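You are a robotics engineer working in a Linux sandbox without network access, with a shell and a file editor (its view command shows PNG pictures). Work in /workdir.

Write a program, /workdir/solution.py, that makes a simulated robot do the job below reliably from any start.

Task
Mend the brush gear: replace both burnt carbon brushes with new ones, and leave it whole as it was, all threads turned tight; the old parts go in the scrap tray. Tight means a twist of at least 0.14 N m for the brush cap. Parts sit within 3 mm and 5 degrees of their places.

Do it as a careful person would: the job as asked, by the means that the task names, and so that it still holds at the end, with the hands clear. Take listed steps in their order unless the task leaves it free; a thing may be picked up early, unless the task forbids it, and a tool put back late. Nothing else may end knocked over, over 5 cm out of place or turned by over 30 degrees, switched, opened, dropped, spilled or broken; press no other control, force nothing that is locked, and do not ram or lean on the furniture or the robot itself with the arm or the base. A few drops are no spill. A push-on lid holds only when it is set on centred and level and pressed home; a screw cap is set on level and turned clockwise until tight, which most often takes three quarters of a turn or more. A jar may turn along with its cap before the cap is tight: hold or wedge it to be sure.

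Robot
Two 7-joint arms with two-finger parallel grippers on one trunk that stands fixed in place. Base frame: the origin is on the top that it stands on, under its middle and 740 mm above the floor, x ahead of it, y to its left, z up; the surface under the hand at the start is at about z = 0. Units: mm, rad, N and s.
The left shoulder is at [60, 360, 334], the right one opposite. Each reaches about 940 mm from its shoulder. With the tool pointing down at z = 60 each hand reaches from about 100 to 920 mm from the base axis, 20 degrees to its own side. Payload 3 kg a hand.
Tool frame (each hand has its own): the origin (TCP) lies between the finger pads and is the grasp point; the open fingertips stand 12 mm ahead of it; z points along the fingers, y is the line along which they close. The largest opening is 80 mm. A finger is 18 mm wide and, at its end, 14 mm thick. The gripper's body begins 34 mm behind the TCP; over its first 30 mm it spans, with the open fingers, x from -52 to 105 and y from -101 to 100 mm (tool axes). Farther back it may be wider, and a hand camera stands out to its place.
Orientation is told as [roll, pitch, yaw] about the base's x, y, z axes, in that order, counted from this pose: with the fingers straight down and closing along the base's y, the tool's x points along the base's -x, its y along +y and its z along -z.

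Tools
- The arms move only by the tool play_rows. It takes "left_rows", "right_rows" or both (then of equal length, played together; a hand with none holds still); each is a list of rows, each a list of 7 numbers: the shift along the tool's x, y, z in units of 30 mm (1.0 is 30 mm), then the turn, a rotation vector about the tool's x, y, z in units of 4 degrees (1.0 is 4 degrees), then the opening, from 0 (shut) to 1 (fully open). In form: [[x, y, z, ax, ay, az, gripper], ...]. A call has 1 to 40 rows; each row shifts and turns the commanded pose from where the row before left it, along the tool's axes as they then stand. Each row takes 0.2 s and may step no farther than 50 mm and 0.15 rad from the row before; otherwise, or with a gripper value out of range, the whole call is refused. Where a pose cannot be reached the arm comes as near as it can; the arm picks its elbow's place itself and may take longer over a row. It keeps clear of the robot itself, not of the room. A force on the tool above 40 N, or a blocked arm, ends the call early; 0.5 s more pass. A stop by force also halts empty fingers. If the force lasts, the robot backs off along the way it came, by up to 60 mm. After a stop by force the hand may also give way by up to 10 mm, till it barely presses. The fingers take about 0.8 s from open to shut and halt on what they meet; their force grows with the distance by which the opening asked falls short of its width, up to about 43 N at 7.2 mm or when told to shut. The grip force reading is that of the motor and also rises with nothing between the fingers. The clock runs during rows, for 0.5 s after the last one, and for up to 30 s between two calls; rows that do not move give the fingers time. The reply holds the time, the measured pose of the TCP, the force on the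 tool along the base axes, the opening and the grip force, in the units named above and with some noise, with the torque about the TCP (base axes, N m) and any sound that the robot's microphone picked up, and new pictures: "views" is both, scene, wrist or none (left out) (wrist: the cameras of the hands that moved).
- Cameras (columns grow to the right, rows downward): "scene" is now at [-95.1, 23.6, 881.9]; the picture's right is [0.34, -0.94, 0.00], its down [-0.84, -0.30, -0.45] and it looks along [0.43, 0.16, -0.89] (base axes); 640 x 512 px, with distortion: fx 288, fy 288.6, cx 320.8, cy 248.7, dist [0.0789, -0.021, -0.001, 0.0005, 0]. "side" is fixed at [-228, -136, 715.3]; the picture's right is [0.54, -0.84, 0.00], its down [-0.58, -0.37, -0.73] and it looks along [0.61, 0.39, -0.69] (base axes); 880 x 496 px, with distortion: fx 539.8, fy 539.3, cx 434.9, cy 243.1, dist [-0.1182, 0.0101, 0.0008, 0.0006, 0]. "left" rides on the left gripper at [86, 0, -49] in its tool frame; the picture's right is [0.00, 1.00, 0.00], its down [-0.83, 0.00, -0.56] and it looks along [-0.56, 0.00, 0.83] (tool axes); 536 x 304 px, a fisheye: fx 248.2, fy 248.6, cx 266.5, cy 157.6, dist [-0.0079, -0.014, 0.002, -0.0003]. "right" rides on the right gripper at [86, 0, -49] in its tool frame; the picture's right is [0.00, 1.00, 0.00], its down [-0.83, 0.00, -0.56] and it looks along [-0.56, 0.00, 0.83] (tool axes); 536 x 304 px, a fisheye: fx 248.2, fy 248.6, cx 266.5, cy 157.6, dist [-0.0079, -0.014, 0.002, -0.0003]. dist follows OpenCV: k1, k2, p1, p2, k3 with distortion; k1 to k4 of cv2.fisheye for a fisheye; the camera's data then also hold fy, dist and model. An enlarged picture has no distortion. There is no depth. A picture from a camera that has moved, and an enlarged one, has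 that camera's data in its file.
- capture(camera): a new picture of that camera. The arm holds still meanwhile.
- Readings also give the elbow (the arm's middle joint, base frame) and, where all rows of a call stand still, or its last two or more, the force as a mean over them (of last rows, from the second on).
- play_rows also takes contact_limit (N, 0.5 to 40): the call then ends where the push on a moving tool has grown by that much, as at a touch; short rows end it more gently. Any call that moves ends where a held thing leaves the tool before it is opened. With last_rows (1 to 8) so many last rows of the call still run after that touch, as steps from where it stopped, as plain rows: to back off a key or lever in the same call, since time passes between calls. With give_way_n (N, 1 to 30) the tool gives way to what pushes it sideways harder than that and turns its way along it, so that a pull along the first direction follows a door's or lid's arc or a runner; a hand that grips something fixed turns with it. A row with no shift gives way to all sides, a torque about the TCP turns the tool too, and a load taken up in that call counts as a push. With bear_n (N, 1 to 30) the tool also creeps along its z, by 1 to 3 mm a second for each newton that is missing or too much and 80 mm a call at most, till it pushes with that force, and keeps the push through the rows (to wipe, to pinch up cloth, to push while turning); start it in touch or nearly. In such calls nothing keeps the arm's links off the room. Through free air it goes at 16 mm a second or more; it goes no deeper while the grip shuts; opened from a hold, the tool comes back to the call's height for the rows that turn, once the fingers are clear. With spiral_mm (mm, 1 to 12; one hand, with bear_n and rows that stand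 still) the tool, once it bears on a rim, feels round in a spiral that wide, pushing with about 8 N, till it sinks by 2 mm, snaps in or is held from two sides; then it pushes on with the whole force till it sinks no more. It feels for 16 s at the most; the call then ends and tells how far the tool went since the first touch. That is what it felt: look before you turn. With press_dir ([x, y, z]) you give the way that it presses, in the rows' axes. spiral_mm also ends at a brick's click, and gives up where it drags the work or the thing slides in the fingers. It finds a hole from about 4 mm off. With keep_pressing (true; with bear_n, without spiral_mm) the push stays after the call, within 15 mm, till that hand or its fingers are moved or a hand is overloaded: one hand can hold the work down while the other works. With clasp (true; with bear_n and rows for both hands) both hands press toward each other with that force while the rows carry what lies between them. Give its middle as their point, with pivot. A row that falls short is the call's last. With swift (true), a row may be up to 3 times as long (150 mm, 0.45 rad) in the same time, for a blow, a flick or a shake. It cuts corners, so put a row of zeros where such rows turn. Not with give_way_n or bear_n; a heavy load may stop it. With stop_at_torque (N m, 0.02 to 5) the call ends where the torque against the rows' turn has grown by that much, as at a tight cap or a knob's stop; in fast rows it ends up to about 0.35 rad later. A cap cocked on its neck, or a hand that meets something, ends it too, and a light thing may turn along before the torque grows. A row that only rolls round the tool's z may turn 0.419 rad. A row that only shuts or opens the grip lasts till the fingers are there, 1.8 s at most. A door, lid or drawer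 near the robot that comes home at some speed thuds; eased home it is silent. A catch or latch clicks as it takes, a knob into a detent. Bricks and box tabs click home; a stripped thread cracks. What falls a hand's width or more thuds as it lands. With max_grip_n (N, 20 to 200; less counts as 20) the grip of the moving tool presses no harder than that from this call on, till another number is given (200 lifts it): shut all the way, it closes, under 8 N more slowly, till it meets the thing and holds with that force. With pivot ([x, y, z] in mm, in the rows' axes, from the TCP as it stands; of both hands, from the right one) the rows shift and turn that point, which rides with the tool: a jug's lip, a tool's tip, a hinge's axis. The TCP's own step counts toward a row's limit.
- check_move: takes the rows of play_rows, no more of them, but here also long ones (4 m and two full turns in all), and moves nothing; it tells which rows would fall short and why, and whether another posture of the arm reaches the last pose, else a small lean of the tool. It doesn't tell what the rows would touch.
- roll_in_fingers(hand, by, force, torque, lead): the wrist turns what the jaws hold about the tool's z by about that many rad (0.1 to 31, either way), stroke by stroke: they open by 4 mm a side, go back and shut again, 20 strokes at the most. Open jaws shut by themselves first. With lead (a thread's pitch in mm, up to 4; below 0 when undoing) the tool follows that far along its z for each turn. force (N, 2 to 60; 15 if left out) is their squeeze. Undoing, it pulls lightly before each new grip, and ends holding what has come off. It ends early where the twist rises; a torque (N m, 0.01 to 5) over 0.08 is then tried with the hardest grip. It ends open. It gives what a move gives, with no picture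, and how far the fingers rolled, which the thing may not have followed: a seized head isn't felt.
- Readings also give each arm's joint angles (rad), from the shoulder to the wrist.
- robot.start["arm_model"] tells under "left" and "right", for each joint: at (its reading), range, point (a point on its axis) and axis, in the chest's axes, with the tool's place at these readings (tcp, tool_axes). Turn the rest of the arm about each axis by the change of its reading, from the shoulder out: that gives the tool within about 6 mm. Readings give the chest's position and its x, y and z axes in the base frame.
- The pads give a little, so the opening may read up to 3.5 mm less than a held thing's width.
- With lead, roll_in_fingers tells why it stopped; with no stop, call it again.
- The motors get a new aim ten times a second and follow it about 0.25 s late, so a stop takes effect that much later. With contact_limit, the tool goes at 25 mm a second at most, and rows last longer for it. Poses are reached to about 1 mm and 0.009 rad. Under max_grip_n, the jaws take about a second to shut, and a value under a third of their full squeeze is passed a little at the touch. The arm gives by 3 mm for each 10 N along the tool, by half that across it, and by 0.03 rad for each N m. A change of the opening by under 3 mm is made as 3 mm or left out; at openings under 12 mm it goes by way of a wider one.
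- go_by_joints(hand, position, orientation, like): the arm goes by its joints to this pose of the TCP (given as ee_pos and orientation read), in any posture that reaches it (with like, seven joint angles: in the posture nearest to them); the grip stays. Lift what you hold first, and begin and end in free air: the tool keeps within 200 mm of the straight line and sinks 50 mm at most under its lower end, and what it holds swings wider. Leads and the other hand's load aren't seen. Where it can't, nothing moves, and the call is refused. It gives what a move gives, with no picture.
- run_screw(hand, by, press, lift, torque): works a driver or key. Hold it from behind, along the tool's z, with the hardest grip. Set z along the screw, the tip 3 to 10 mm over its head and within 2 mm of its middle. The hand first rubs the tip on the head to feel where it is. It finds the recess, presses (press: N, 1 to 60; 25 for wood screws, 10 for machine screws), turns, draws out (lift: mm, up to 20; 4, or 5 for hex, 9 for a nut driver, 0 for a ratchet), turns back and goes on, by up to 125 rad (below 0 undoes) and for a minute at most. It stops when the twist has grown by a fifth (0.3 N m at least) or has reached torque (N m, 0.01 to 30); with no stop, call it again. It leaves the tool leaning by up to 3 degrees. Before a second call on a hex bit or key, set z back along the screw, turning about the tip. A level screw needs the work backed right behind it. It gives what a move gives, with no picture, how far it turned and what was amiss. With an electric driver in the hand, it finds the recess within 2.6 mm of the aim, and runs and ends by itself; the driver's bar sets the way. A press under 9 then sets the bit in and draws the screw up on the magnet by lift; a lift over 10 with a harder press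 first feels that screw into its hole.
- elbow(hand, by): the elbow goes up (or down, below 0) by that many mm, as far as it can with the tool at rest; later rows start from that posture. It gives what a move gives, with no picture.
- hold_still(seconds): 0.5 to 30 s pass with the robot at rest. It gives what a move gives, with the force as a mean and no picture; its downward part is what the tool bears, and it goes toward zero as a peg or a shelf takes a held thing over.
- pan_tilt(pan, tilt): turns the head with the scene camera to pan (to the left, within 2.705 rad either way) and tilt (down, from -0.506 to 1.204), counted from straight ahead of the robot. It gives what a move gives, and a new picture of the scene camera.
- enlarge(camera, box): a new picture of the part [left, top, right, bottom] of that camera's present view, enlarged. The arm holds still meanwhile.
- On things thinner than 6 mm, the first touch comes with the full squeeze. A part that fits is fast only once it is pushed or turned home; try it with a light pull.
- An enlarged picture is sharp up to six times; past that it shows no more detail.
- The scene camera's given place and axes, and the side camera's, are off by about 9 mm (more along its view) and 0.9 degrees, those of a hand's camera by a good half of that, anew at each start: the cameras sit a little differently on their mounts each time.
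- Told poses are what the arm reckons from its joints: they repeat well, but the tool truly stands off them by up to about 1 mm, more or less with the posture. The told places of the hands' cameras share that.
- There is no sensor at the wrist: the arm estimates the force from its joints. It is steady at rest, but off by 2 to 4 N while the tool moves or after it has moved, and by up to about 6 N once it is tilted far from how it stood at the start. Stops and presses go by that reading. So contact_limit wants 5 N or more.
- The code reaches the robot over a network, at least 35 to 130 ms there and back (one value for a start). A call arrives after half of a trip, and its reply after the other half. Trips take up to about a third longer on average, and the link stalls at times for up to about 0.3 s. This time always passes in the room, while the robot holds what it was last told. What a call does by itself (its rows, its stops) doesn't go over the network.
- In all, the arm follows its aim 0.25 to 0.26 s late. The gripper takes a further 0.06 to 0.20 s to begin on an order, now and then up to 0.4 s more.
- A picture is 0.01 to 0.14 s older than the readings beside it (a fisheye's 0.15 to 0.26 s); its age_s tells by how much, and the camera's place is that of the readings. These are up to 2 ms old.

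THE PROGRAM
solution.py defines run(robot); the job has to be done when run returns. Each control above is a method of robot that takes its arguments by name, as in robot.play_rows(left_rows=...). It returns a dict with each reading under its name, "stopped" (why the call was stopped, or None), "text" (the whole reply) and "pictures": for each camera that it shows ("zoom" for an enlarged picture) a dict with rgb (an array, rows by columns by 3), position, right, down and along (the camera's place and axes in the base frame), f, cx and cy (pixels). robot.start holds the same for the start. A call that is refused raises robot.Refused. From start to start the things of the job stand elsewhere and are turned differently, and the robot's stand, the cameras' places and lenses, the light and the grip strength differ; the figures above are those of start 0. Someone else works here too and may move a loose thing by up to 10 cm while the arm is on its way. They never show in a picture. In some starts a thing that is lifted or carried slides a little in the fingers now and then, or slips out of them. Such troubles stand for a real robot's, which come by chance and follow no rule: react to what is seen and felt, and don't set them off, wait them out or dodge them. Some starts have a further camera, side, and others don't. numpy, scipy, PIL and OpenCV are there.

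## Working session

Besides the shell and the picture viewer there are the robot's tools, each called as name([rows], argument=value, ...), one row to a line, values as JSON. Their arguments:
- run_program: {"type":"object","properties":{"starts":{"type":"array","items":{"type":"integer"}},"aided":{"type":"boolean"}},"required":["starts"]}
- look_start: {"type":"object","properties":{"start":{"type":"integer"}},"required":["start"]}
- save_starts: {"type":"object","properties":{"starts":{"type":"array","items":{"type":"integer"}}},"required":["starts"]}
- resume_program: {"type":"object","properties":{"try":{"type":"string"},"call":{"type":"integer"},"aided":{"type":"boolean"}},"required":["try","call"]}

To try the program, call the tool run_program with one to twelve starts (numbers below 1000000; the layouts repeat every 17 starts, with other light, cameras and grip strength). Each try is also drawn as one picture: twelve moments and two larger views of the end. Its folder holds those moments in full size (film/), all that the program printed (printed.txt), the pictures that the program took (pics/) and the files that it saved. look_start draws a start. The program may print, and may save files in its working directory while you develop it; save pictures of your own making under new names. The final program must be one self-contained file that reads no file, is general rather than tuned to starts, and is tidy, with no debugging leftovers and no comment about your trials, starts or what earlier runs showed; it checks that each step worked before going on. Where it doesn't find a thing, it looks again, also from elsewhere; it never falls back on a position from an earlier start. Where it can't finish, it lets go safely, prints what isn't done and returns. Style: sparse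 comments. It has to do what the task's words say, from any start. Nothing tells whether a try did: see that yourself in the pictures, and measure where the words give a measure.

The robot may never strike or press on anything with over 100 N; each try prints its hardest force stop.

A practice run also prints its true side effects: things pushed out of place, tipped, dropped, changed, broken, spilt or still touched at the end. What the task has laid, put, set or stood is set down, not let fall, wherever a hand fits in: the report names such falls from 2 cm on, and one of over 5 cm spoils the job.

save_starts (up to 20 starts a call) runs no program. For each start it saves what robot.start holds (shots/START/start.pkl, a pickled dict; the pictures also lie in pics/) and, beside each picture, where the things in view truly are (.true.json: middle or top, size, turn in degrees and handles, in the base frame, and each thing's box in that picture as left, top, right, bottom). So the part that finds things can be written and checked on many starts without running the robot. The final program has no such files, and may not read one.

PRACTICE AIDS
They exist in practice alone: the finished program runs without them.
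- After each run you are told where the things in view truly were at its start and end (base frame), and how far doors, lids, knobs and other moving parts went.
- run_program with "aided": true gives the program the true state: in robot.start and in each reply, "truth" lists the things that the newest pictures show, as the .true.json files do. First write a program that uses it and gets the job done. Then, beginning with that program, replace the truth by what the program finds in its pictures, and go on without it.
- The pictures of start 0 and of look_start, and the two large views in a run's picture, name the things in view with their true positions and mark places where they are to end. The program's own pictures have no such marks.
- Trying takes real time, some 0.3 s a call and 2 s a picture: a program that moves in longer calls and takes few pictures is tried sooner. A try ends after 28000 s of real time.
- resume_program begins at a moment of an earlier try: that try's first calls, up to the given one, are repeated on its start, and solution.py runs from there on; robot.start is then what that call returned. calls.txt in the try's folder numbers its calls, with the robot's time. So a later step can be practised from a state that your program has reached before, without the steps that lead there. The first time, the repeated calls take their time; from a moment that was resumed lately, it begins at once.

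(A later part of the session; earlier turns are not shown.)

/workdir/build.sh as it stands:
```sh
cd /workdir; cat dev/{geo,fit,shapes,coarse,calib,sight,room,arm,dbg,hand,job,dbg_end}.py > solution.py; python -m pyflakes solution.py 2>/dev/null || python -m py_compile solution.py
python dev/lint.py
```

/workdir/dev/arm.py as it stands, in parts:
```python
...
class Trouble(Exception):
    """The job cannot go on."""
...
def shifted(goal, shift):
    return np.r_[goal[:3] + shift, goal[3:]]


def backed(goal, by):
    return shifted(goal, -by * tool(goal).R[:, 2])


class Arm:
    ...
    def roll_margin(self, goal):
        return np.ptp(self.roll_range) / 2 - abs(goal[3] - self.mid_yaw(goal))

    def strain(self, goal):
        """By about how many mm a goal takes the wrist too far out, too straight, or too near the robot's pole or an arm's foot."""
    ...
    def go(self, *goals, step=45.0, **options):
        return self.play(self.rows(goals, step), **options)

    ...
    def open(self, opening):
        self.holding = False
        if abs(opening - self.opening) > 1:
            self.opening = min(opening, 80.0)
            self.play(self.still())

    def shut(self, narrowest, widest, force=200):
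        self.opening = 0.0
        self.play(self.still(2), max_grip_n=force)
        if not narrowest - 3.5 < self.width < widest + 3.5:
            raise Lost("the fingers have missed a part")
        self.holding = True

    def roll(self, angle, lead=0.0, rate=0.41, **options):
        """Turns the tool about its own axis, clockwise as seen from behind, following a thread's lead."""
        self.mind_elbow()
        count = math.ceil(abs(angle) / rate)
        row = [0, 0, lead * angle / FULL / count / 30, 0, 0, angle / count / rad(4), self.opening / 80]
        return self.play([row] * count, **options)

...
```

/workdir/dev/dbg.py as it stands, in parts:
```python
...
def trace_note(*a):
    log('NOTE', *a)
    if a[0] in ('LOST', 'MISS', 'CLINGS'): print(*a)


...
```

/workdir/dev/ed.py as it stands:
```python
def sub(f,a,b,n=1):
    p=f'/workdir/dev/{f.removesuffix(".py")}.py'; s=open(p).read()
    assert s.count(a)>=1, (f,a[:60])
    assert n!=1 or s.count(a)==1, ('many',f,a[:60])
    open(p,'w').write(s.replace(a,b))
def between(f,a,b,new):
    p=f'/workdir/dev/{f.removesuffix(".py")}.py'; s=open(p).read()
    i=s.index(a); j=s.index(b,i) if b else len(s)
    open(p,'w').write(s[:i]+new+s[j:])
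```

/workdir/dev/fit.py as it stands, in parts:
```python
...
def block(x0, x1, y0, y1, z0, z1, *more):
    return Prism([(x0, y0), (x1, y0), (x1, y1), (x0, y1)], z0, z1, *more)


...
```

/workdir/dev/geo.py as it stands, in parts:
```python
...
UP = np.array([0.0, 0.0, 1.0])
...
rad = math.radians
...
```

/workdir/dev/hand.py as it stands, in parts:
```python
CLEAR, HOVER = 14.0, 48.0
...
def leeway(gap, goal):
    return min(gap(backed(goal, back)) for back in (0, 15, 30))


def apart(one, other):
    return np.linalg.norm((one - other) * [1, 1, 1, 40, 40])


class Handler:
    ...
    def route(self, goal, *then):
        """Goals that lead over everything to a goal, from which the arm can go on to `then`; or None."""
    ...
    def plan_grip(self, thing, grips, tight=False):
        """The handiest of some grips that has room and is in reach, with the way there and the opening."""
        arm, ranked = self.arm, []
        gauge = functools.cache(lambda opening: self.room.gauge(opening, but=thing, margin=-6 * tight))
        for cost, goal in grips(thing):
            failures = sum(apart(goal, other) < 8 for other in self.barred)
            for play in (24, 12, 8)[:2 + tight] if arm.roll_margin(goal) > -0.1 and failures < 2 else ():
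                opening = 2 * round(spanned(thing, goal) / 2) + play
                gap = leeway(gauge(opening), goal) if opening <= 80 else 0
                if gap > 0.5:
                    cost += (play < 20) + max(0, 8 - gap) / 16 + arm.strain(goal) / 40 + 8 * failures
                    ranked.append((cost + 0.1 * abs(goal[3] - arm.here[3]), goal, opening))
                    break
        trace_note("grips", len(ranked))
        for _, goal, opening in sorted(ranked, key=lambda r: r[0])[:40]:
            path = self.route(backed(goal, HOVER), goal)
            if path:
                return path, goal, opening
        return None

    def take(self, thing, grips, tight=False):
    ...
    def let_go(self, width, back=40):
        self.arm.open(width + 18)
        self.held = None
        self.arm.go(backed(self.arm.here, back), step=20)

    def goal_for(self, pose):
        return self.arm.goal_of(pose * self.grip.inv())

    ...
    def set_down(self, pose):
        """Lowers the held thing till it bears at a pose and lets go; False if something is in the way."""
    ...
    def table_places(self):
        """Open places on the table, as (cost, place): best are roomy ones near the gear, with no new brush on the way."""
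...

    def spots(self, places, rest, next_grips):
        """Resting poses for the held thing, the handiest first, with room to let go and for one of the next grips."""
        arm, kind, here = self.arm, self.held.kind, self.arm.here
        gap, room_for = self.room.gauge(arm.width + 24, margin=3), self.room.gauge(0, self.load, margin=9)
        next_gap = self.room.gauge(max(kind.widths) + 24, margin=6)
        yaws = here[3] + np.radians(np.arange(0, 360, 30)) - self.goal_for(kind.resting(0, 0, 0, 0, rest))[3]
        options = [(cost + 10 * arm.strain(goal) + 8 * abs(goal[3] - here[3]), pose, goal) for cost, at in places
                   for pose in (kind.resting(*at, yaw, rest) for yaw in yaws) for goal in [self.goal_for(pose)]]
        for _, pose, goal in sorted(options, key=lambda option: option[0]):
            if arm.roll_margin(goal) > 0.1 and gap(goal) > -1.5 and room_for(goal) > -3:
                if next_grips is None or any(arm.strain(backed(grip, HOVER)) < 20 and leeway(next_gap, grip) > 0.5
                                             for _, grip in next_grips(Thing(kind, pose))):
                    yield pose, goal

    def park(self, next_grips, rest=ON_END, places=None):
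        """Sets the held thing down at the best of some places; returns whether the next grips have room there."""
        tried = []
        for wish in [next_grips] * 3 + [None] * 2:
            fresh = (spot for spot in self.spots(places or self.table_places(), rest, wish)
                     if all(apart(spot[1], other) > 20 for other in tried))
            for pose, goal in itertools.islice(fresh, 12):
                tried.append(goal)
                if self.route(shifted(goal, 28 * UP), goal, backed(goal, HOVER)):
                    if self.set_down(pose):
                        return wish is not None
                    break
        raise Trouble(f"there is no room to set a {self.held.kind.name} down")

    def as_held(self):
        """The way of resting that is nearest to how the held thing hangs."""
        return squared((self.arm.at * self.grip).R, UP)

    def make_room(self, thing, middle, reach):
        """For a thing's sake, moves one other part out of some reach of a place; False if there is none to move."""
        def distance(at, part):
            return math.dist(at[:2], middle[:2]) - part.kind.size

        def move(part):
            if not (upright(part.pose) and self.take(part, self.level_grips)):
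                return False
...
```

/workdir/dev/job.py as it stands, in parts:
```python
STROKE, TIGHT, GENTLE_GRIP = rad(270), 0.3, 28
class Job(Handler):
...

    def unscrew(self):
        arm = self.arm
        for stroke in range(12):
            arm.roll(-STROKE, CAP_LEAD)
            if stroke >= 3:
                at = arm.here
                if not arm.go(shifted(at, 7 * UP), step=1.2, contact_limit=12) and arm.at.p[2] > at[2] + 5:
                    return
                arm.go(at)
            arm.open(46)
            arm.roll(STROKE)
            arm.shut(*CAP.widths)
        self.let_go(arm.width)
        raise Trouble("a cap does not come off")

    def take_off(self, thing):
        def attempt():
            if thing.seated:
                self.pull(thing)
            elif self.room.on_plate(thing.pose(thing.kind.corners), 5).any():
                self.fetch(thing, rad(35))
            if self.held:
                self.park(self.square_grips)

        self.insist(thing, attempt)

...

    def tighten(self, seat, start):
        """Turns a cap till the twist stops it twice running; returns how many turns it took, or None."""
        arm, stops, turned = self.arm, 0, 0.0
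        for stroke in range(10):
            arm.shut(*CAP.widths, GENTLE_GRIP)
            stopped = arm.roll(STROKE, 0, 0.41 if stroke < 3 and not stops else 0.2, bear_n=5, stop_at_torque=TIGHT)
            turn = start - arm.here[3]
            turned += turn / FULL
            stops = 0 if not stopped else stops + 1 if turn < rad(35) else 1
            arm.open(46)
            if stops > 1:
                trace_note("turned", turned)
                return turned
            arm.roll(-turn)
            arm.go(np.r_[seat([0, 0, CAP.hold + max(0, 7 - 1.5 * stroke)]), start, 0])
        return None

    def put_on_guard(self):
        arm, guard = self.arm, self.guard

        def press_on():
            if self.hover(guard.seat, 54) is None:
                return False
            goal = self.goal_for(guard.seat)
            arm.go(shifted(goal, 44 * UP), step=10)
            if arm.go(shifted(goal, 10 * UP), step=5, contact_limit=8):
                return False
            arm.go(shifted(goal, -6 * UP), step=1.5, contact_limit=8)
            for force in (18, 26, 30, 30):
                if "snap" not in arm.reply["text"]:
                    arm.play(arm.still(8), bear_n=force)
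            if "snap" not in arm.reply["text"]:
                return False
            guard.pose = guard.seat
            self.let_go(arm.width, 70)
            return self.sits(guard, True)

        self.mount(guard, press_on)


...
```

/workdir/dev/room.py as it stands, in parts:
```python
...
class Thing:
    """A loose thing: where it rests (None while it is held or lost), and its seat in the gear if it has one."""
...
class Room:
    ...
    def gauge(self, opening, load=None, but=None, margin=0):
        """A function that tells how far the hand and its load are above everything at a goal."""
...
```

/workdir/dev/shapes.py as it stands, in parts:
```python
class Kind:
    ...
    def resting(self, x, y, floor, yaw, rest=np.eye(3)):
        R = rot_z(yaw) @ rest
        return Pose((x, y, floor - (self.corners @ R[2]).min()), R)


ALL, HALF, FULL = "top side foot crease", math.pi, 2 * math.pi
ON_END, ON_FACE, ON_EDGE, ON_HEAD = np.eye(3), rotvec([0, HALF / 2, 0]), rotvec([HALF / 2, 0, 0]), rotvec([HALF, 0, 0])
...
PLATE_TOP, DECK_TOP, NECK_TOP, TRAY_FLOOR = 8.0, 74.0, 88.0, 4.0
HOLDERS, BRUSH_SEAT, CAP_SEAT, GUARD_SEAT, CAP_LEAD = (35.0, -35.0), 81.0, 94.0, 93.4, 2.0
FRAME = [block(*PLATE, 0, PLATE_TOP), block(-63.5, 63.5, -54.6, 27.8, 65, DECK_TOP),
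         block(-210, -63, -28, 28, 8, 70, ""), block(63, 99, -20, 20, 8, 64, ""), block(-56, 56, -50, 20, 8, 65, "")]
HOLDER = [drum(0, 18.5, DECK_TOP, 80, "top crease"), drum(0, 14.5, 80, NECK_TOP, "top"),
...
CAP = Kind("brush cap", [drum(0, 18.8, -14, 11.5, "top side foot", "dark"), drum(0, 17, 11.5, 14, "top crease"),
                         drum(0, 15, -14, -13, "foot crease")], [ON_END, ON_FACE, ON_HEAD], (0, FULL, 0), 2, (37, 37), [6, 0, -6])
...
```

View /workdir/tmp/m.png

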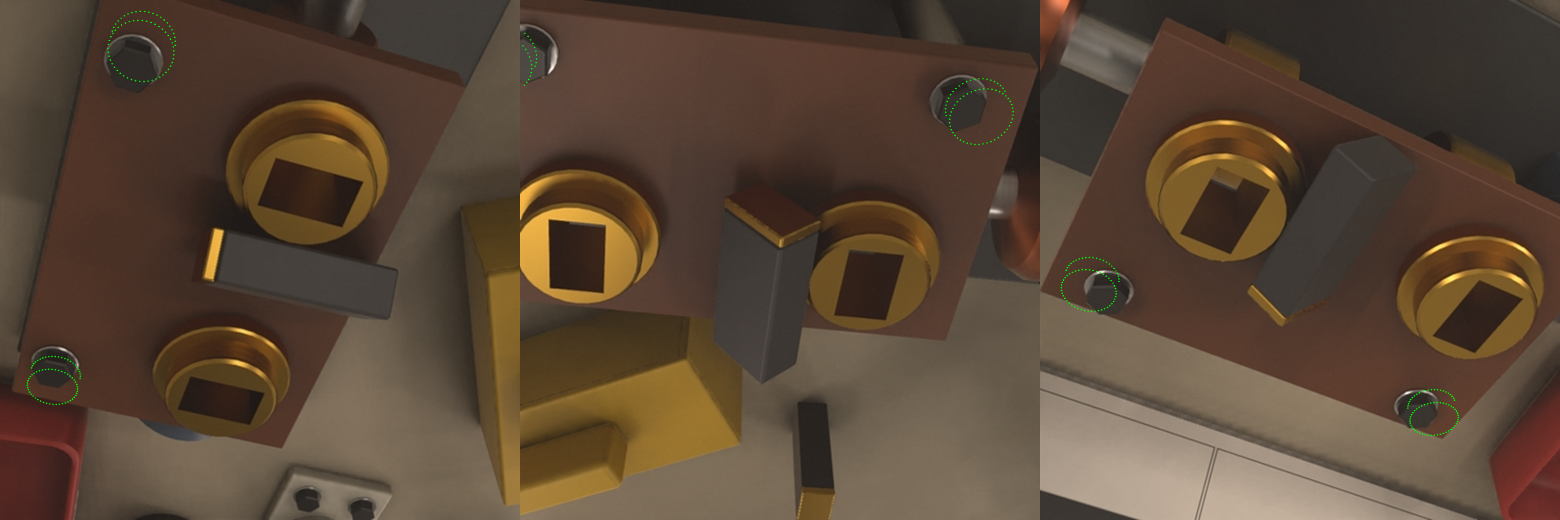

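```bash
cd /workdir/dev; python - <<'E'
from ed import *
sub('shapes','''block(-56, 56, -50, 20, 8, 65, "")]''','''block(-56, 56, -50, 20, 8, 65, ""),
         block(-56, -42, -51, -37, DECK_TOP, 80, ""), block(42, 56, -51, -37, DECK_TOP, 80, "")]''')
between('job','    def unscrew(','    def take_off(','''    def unscrew(self):
        arm, start = self.arm, self.arm.here[3]
        for stroke in range(16):
            arm.roll(-STROKE, CAP_LEAD)
            if stroke >= 3:
                at = arm.here
                if not arm.go(shifted(at, 7 * UP), step=1.2, contact_limit=12) and arm.at.p[2] > at[2] + 5:
                    return
                arm.go(at)
            arm.open(46)
            arm.roll(arm.here[3] - start)
            arm.shut(*CAP.widths)
        self.let_go(arm.width)
        raise Trouble("a cap does not come off")

''')
between('job','    def tighten(','    def put_on_guard(','''    def tighten(self, seat, start):
        """Turns a cap till the twist stops it twice running; returns how many turns it took, or None."""
        arm, stops, turned = self.arm, 0, 0.0
        for _ in range(14):
            arm.shut(*CAP.widths, GENTLE_GRIP)
            stopped = arm.roll(STROKE, 0, 0.41 if turned < 2 and not stops else 0.2, bear_n=5, stop_at_torque=TIGHT)
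            turn = start - arm.here[3]
            turned += turn / FULL
            stops = 0 if "torque" not in str(stopped) else stops + 1 if turn < rad(35) else 1
            arm.open(46)
            if stops > 1:
                trace_note("turned", turned)
                return turned
            arm.roll(-turn)
            arm.go(np.r_[seat([0, 0, CAP.hold + max(0, 8.5 - CAP_LEAD * turned)]), start, 0])
        return None

''')
sub('arm','count = math.ceil(abs(angle) / rate)','count = int(abs(angle) / rate) + 1')
between('hand','    def spots(','    def as_held(','''    def spots(self, places, rest, next_grips):
        """Resting poses for the held thing with room to let go and for one of the next grips, the handiest first.

        With each come the goals that the arm has to reach there."""
        arm, kind, here = self.arm, self.held.kind, self.arm.here
        gap, room_for = self.room.gauge(arm.width + 24, margin=3), self.room.gauge(0, self.load, margin=9)
        next_gap = self.room.gauge(max(kind.widths) + 24, margin=6)

        def will_do(grip):
            return (max(arm.strain(grip), arm.strain(backed(grip, HOVER))) < 20 and leeway(next_gap, grip) > 0.5
                    and all(apart(grip, other) > 20 for other in self.barred))

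        yaws = here[3] + np.radians(np.arange(0, 360, 30)) - self.goal_for(kind.resting(0, 0, 0, 0, rest))[3]
        options = [(cost + 10 * arm.strain(goal) + 8 * abs(goal[3] - here[3]), pose, goal) for cost, at in places
                   for pose in (kind.resting(*at, yaw, rest) for yaw in yaws) for goal in [self.goal_for(pose)]]
        for _, pose, goal in sorted(options, key=lambda option: option[0]):
            if arm.roll_margin(goal) > 0.1 and gap(goal) > -1.5 and room_for(goal) > -3:
                if next_grips is None:
                    yield pose, [goal, backed(goal, HOVER)]
                    continue
                grips = sorted((grip for _, grip in next_grips(Thing(kind, pose))), key=lambda grip: abs(grip[3] - goal[3]))
                for grip in itertools.islice(filter(will_do, grips), 1):
                    yield pose, [goal, backed(goal, HOVER), backed(grip, HOVER), grip]

    def park(self, next_grips, rest=ON_END, places=None):
        """Sets the held thing down at the best of some places; returns whether the next grips have room there."""
        tried = []
        for wish in [next_grips] * 3 + [None] * 2:
            fresh = ((pose, goals) for pose, goals in self.spots(places or self.table_places(), rest, wish)
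                     if all(apart(goals[0], other) > 20 for other in tried))
            for pose, goals in itertools.islice(fresh, 12):
                tried.append(goals[0])
                if self.route(shifted(goals[0], 28 * UP), *goals):
                    if self.set_down(pose):
                        return wish is not None
                    break
        raise Trouble(f"there is no room to set a {self.held.kind.name} down")

''')
sub('hand','''                return path, goal, opening
        return None''','''                return path, goal, opening
            self.barred.append(goal)
        return None''')
E
cd ..; grep -h 'torque grew' runs/046_start54/log.txt | head -1 | cut -c150-; grep -h 'NOTE turned' runs/04[26]*/log.txt | cut -c13-16 | sort | tr '\n' ' '; grep -h 'stopped' runs/04[0-6]*/log.txt | sed 's/.*stopped in row [0-9]* //' | cut -c1-90 | sort | uniq -c | sort -rn | head; bash build.sh
```

```text
 in row 24 (right hand): the torque grew by the amount asked
2.97 2.98 3.00 3.00 3.00 3.01 3.01 3.02 3.02 3.02 3.02 3.03 3.03 3.03 3.03 3.03 3.03 3.03 3.04 3.04 3.04 3.05 3.05 3.06 3.07 3.07 3.07 3.07 3.09 3.13 3.28 3.36     417 (right hand): the force on the tool changed by as much as was asked
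     99 (right hand): the torque grew by the amount asked
     28 (right hand): it sank and bears again, or is held from two sides
     15 (right hand): the force on the tool passed its limit at 40 N (the readings are from after 
      6 (right hand): the arm was blocked (forearm on something outside)
      3 (right hand): the held thing left the tool
      1 (right hand): the force on the tool passed its limit at 51 N (the readings are from after 
      1 (right hand): the force on the tool passed its limit at 43 N (the readings are from after 
      1 (right hand): the arm was blocked
      1     stopped = stopped or self.play(rows)
attr? 1059 job __dict__
unused: ['VERBOSE', 'TRUTH']
```

```bash
cd /workdir && ls && cat build.sh && wc -l dev/{geo,fit,shapes,coarse,calib,sight,room,arm,dbg,hand,job,dbg_end}.py solution.py && cat dev/arm.py dev/dbg.py dev/dbg_end.py
```

```text
__pycache__
build.sh
dev
dev_016
ev.sh
mv.sh
pics
runs
shots
solution.py
start0
tmp
cd /workdir; cat dev/{geo,fit,shapes,coarse,calib,sight,room,arm,dbg,hand,job,dbg_end}.py > solution.py; python -m pyflakes solution.py 2>/dev/null || python -m py_compile solution.py
python dev/lint.py
   133 dev/geo.py
   149 dev/fit.py
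    50 dev/shapes.py
    34 dev/coarse.py
    26 dev/calib.py
   163 dev/sight.py
   141 dev/room.py
   201 dev/arm.py
   167 dev/dbg.py
   475 dev/hand.py
   302 dev/job.py
    11 dev/dbg_end.py
  1852 solution.py
  3704 total


WRIST = vec(0, 0, -210)
FINGER = np.array([(x, y, z) for x in (-10, 10) for y, z in ((0, 13), (15, 13), (50, -34), (8, -34), (0, -10))], float)


class Trouble(Exception):
    """The job cannot go on."""


class Lost(Trouble):
    """A thing is not where it should be: gone from its place or from the fingers."""


class Turned(Trouble):
    """A thing is in its place but rests otherwise than was thought."""


class Blocked(Trouble):
    """The arm has not got to where it was sent."""


def tool(goal):
    """Tool pose of a goal [x, y, z, yaw, pitch]; a positive pitch raises the camera's side."""
    return Pose(goal[:3], rot_z(goal[3]) @ rotvec([0, goal[4], 0]) @ DOWN0)


def shifted(goal, shift):
    return np.r_[goal[:3] + shift, goal[3:]]


def backed(goal, by):
    return shifted(goal, -by * tool(goal).R[:, 2])


class Arm:
    def __init__(self, robot, side):
        self.robot, self.side = robot, side
        model = robot.start["arm_model"][side]
        self.shoulder, self.height = vec(*model["point"][0][:2]), robot.start["chest position"][2]
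        self.roll_range = model["range"][6]
        self.mount, self.holding = np.zeros(6), False
        self.read(robot.start)
        self.axes = self.at.R
        pic = robot.start["pictures"][side]
        self.lens = self.at.inv() * camera_pose(pic)
        self.lens_f, self.lens_centre, self.frame = pic["f"], vec(pic["cx"], pic["cy"]), vec(*pic["rgb"].shape[1::-1])
        self.opening = 80.0

    def read(self, reply):
        turn = Rotation.from_euler("xyz", reply[self.side + "_orientation"]).as_matrix()
        self.at = Pose(reply[self.side + "_ee_pos"], turn @ DOWN0)
        self.width = reply[self.side + "_width"]
        self.force = vec(*reply[self.side + "_force"])
        self.torque = vec(*reply[self.side + "_wrist_torque"])
        self.elbow = vec(*reply[self.side + "_elbow"])
        self.joints = reply[self.side + "_joint angles"]
        self.reply = reply
        return reply

    def heading(self, p):
        return math.atan2(p[1] - self.shoulder[1], p[0] - self.shoulder[0])

    def mid_yaw(self, p):
        return self.heading(p) - np.mean(self.roll_range)

    def goal(self, p, yaw, pitch=0.0):
        mid = self.mid_yaw(p)
        return np.r_[p, mid + wrap(yaw - mid), pitch]

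    def goal_of(self, pose):
        R = pose.R @ DOWN0
        return self.goal(pose.p, math.atan2(-R[0, 1], R[1, 1]), math.atan2(-R[2, 0], R[2, 2]))

    def roll_margin(self, goal):
        return np.ptp(self.roll_range) / 2 - abs(goal[3] - self.mid_yaw(goal))

    def strain(self, goal):
        """By about how many mm a goal takes the wrist too far out, too straight, or too near the robot's pole or an arm's foot."""
        wrist = tool(goal)(WRIST)
        way = wrist[:2] - self.shoulder
        far = math.hypot(*way)
        off_pole = way @ (self.shoulder[::-1] * [1, -1]) / far * np.sign(self.shoulder[1])
        return max(0, 140 - off_pole, 240 - math.dist(wrist[:2], self.shoulder * [1, -1]), 330 - far,
                   math.hypot(far, wrist[2] - self.height) - 770, 50 - 100 * self.roll_margin(goal),
                   400 * (tool(goal).R[:2, 2] @ way / far - 0.45))

    @property
    def here(self):
        goal = self.goal_of(Pose(self.at.p, self.axes))
        near = self.heading(self.at.p) - self.joints[6]
        goal[3] = near + wrap(goal[3] - near)
        return goal

    def rows(self, goals, step=45.0, turn=0.14, pause=0):
        rows, last, pose = [], self.here, Pose(self.at.p, self.axes)
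        for goal in goals:
            d = goal - last
            if goal is not goals[-1] and np.abs(d * [1, 1, 1, 50, 50]).max() < 0.5:
                continue
            count = math.ceil(max(np.linalg.norm(d[:3]) / step, np.hypot(*d[3:]) / turn, 1e-6))
            for i in range(1, count + 1):
                nxt = tool(last + d * i / count)
                hop = pose.inv() * nxt
                spin = Rotation.from_matrix(hop.R).as_rotvec()
                rows.append([*(hop.p / 30), *(spin / rad(4)), self.opening / 80])
                pose = nxt
            last = goal
            rows += self.still(pause)
        return rows

    def play(self, rows, **options):
        """Plays rows; returns why they were stopped, or None."""
        rows = np.array(rows, float).tolist()
        for i in range(0, len(rows), 40):
            part = rows[i:i + 40]
            stopped = self.read(self.robot.play_rows(**{self.side + "_rows": part}, **options))["stopped"]
            for row in part:
                self.axes = self.axes @ rotvec(vec(*row[3:6]) * rad(4))
            off = Rotation.from_matrix(self.axes.T @ self.at.R).magnitude()
            if off > 0.03 or "now the measured one" in self.reply["text"]:
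                self.axes = self.at.R
            trace(self, part, options)
            if self.holding and self.width < 5:
                self.holding = False
                raise Lost("a part has slipped from the fingers")
            if stopped:
                return stopped
        return None

    def shortfalls(self, *goals):
        """For each row of a way through some goals, whether the arm would fall short of it."""
        if min(self.roll_margin(goal) for goal in goals) < -0.3:
            return [True]
        rows = np.array(self.rows(goals, 150.0, 0.7)).tolist()
        try:
            short = self.robot.check_move(**{self.side + "_rows": rows}).get(self.side + " hand would fall short", "")
        except self.robot.Refused:
            return [True]
        trace_short(goals, short)
        return [str(i + 1) in re.findall(r"\d+", short.split("(")[0]) for i in range(len(rows))]

    def go(self, *goals, step=45.0, **options):
        return self.play(self.rows(goals, step), **options)

    def mind_elbow(self):
        """Raises an elbow that has drifted to one side; left to itself it would swing out against the wall."""
        if abs((self.elbow[:2] - self.shoulder) @ rot_z(self.heading(self.at(WRIST)))[:2, 1]) > 50:
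            self.read(self.robot.elbow(hand=self.side, by=300))

    def reach(self, *goals, within=4.0):
        """Goes through free air and makes sure that it has arrived."""
        rows, stopped = self.rows(goals, pause=1), None
        for stretch in np.array_split(rows, math.ceil(len(rows) / 6)):
            self.mind_elbow()
            if stopped := self.play(stretch):
                break
        for _ in range(2):
            off = abs(self.here - goals[-1])
            if not stopped and (np.linalg.norm(off[:3]) > within / 2 or off[3:].max() > 0.02):
                stopped = self.play(self.rows(goals[-1:], pause=1))
        if stopped or np.linalg.norm(self.at.p - goals[-1][:3]) > within:
            raise Blocked("the arm cannot get to where it is needed")

    def still(self, count=1):
        return [[0, 0, 0, 0, 0, 0, self.opening / 80]] * count

    def open(self, opening):
        self.holding = False
        if abs(opening - self.opening) > 1:
            self.opening = min(opening, 80.0)
            self.play(self.still())

    def shut(self, narrowest, widest, force=200):
        self.opening = 0.0
        self.play(self.still(2), max_grip_n=force)
        if not narrowest - 3.5 < self.width < widest + 3.5:
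            raise Lost("the fingers have missed a part")
        self.holding = True

    def roll(self, angle, lead=0.0, rate=0.41, **options):
        """Turns the tool about its own axis, clockwise as seen from behind, following a thread's lead."""
        self.mind_elbow()
        count = int(abs(angle) / rate) + 1
        row = [0, 0, lead * angle / FULL / count / 30, 0, 0, angle / count / rad(4), self.opening / 80]
        return self.play([row] * count, **options)

    def look(self, at=None, size=0.0):
        """An enlarged picture of the hand's camera: wide, or of what lies within `size` of a point."""
        middle, half = self.lens_centre, 150.0
        if at is not None:
            q = (self.at * self.lens * Pose(self.mount[:3], rotvec(self.mount[3:]))).local(at)
            off = np.hypot(q[0], q[1]) + 1e-6
            middle = middle + self.lens_f * math.atan2(off, q[2]) * q[:2] / off
            half = np.clip(self.lens_f * math.atan(size / np.linalg.norm(q)), 45, half)
        middle = np.clip(middle, half, self.frame - half)
        box = np.r_[middle - half, middle + half].round().astype(int).tolist()
        view = View(self.robot.enlarge(camera=self.side, box=box)["pictures"]["zoom"], self.mount)
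        for side in (-1, 1):
            view.cover(self.at((FINGER + [0, self.width / 2, 0]) * [1, side, 1]))
        return view


np.set_printoptions(suppress=True, precision=1, linewidth=200)
VERBOSE = True
LOGF = open('log.txt', 'w')
TRUTH = []


def log(*a):
    print(*a, file=LOGF, flush=True)


def extra(rep):
    t = rep['text'].split('\n')
    return [l for l in t if not l.startswith(('hardest', 'left_', 'right_', 'chest', 'head', 'time', 'stops so far', 'right joints', 'left joints'))]


def trace(arm, rows, options):
    h = arm.here
    log(f"  t{arm.reply['time']:.1f} n{len(rows)} p{arm.at.p} y{math.degrees(h[3]):.1f} p{math.degrees(h[4]):.1f} w{arm.width} f{arm.force} tz{arm.torque[2]} e{arm.elbow.round()} j{arm.joints[2]:.1f}", options or '', *[e.replace('; the commanded pose is now the measured one', '').split('; the commanded pose now')[0] for e in extra(arm.reply)])


def pstr(pose):
    return f"{pose.p} yaw{math.degrees(pose.yaw):.1f} z{(pose.R[:, 2] * 100).round()}"


NAMES = {'guard': 'brush guard', 'new brush': 'new carbon brush', 'burnt brush': 'burnt carbon brush'}


def tstr(job, kind, p):
    ts = [t for t in job.arm.truth if t['name'] == NAMES.get(kind.name, kind.name) and 'centre' in t]
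    if not ts: return ''
    t = min(ts, key=lambda t: np.linalg.norm(vec(*t['centre'])[:2] - p[:2]))
    return f"TRUE {t['centre']} yaw{t['yaw']} tilt{t['tilt']}"


def trace_seed(kind, rest, at, m, pose, score):
    log(f'    seed {kind.name} {rest}@{at[0]:.0f},{at[1]:.0f}:{m:.2f}>{score:.2f}')


def trace_glance(job, kind, pose, found, score):
    log('GLANCE', job.arm.pic_no, kind.name, pstr(pose), '->', found and pstr(found), f'{score:.2f}', tstr(job, kind, pose.p))
    keep('glance', job, kind=kind.name, pose=(pose.p, pose.R))


def trace_pose(what, job, kind, pose):
    log(what.upper(), kind.name, pstr(pose), tstr(job, kind, pose.p), job.arm.mount * [1, 1, 1, 1e3, 1e3, 1e3] if what == 'gear' else '')
    if what in ('lost', 'found'): print(what, kind.name, pstr(pose), job.arm.reply['time']); keep(what, job, kind=kind.name)


HAND = [0, 0]


def trace_hand(a, b):
    HAND[:] = a, b


def trace_note(*a):
    log('NOTE', *a)
    if a[0] in ('LOST', 'MISS', 'CLINGS'): print(*a)


def trace_short(goals, short):
    if short: log('    short', [(g[:3].round().tolist(), round(math.degrees(g[3])), round(math.degrees(g[4]))) for g in goals[-1:]], short[:130])


def trace_error():
    import traceback
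    log(traceback.format_exc())


def trace_grip(job, grip, slid):
    d = Rotation.from_matrix(grip.R @ job.grip.R.T).as_rotvec(degrees=True)[1]
    log('GRIP', job.arm.pic_no, job.held.kind.name, job.grip.p, '->', grip.p - job.grip.p, f'{d:.1f} {HAND[0]:.2f} {HAND[1]:.2f}', 'SLID' * slid, pstr(job.arm.at * grip), tstr(job, job.held.kind, job.arm.at.p))
    if slid: print('slid', job.held.kind.name, job.arm.reply['time'])
    keep('grip', job, kind=job.held.kind.name)


def trace_sits(job, thing, pose, share, score):
    log('SITS', job.arm.pic_no, thing.kind.name, pose.p - thing.pose.p, f'{share:.2f} {score:.2f}', pose.p, tstr(job, thing.kind, pose.p))
    keep('sits', job, kind=thing.kind.name)


def keep(what, job, **more):
    import pickle
    P = lambda p: None if p is None else (p.p, p.R)
    r = job.room
    d = dict(what=what, call=CALLS[0], at=P(job.arm.at), width=job.arm.width, mount=job.arm.mount, grip=P(job.grip), truth=job.arm.truth, **more)
    if r is not None:
        d.update(gear=P(r.gear), tint=r.tint, things=[(t.kind.name, P(t.pose)) for t in r.things])
        if what == 'step' and 'guard' in more['name']: d['bound'] = r.bound.astype(np.int16)
    with open('keep.pkl', 'ab') as f: pickle.dump(d, f)


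def trace_holder(job, k, holder, share):
    log('HOLDER', k, (holder.p - job.room.holders[k].p) @ job.arm.axes, f'{share:.2f}')


def trace_step(job, name):
    log('STEP', name, job.arm.reply['time'], 'call', CALLS[0])
    keep('step', job, name=name)
    STRESS.update(job=job, step=name)
    if STRESS.get('tip'): _tip(job, name)
    if name == 'end': print('end', job.arm.reply['time'])


CALLS = [0]


class Counting:
    def __init__(self, robot):
        self._r = robot

    def __getattr__(self, name):
        f = getattr(self._r, name)
        if name in ('start', 'Refused'): return f
        def call(**k):
            CALLS[0] += 1
            r = f(**k)
            if name == 'enlarge':
                Arm.truth = r.get('truth', []); Arm.pic_no = CALLS[0]
            return r
        return call


Arm.truth = []
STRESS = {}
_play = Arm.play
_rng = np.random.default_rng()


def _stress(self, rows, **options):
    job = STRESS.get('job')
    if job and self.holding and job.held and not options and len(rows) > 3 and abs(self.here[4]) < 0.1 and abs(rows[0][5]) < 3:
        key = (STRESS['step'], job.held.kind.name)
        if key not in STRESS and _rng.random() < STRESS["p"].get(key[1], 0) / 3:
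            STRESS[key] = 1
            k = _rng.integers(1, len(rows))
            _play(self, rows[:k])
            log('NOTE TEST DROP', key, self.at.p); print('test drop', key[0], self.at.p.round())
            self.read(self.robot.play_rows(right_rows=[[0] * 6 + [(self.width + 10) / 80]] * 2))
            return _play(self, self.still(2))
    return _play(self, rows, **options)


def _tip(job, name):
    thing = {'screwing on cap 1': job.caps and job.caps[0], 'screwing on cap 2': job.caps and job.caps[1]}.get(name)
    if not thing: return
    real = job.slanted_grips
    try:
        if thing.kind is GUARD:
            job.slanted_grips = lambda t: [(0, job.arm.goal(grip_point(t, t.kind.hold, rad(48)), t.pose.yaw + s * HALF / 2, rad(48))) for s in (-1, 1)] if upright(t.pose) else real(t)
        elif name[-1] == '2':
            job.slanted_grips = lambda t: [(0, job.arm.goal(g[:3], g[3] + HALF * lying(t.pose), g[4])) for c, g in real(t)]
        for _ in range(5):
            if upright(thing.pose) or name[-1] == '2' and lying(thing.pose):
                job.insist(thing, lambda: job.turn_up(thing))
        log('NOTE TEST TIPPED', pstr(thing.pose)); print('test tipped', name, pstr(thing.pose))
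    except Trouble as why:
        trace_error(); print('test tip failed', why)
        if job.held: job.park(None, job.as_held())
    job.__dict__.pop('slanted_grips', None)


Arm.play = _stress
STRESS['tip'] = False
STRESS['p'] = {}


_run = run


def run(robot):
    try:
        _run(Counting(robot))
    except Exception:
        import traceback
        log(traceback.format_exc()); print(traceback.format_exc().strip().split('\n')[-1])
```

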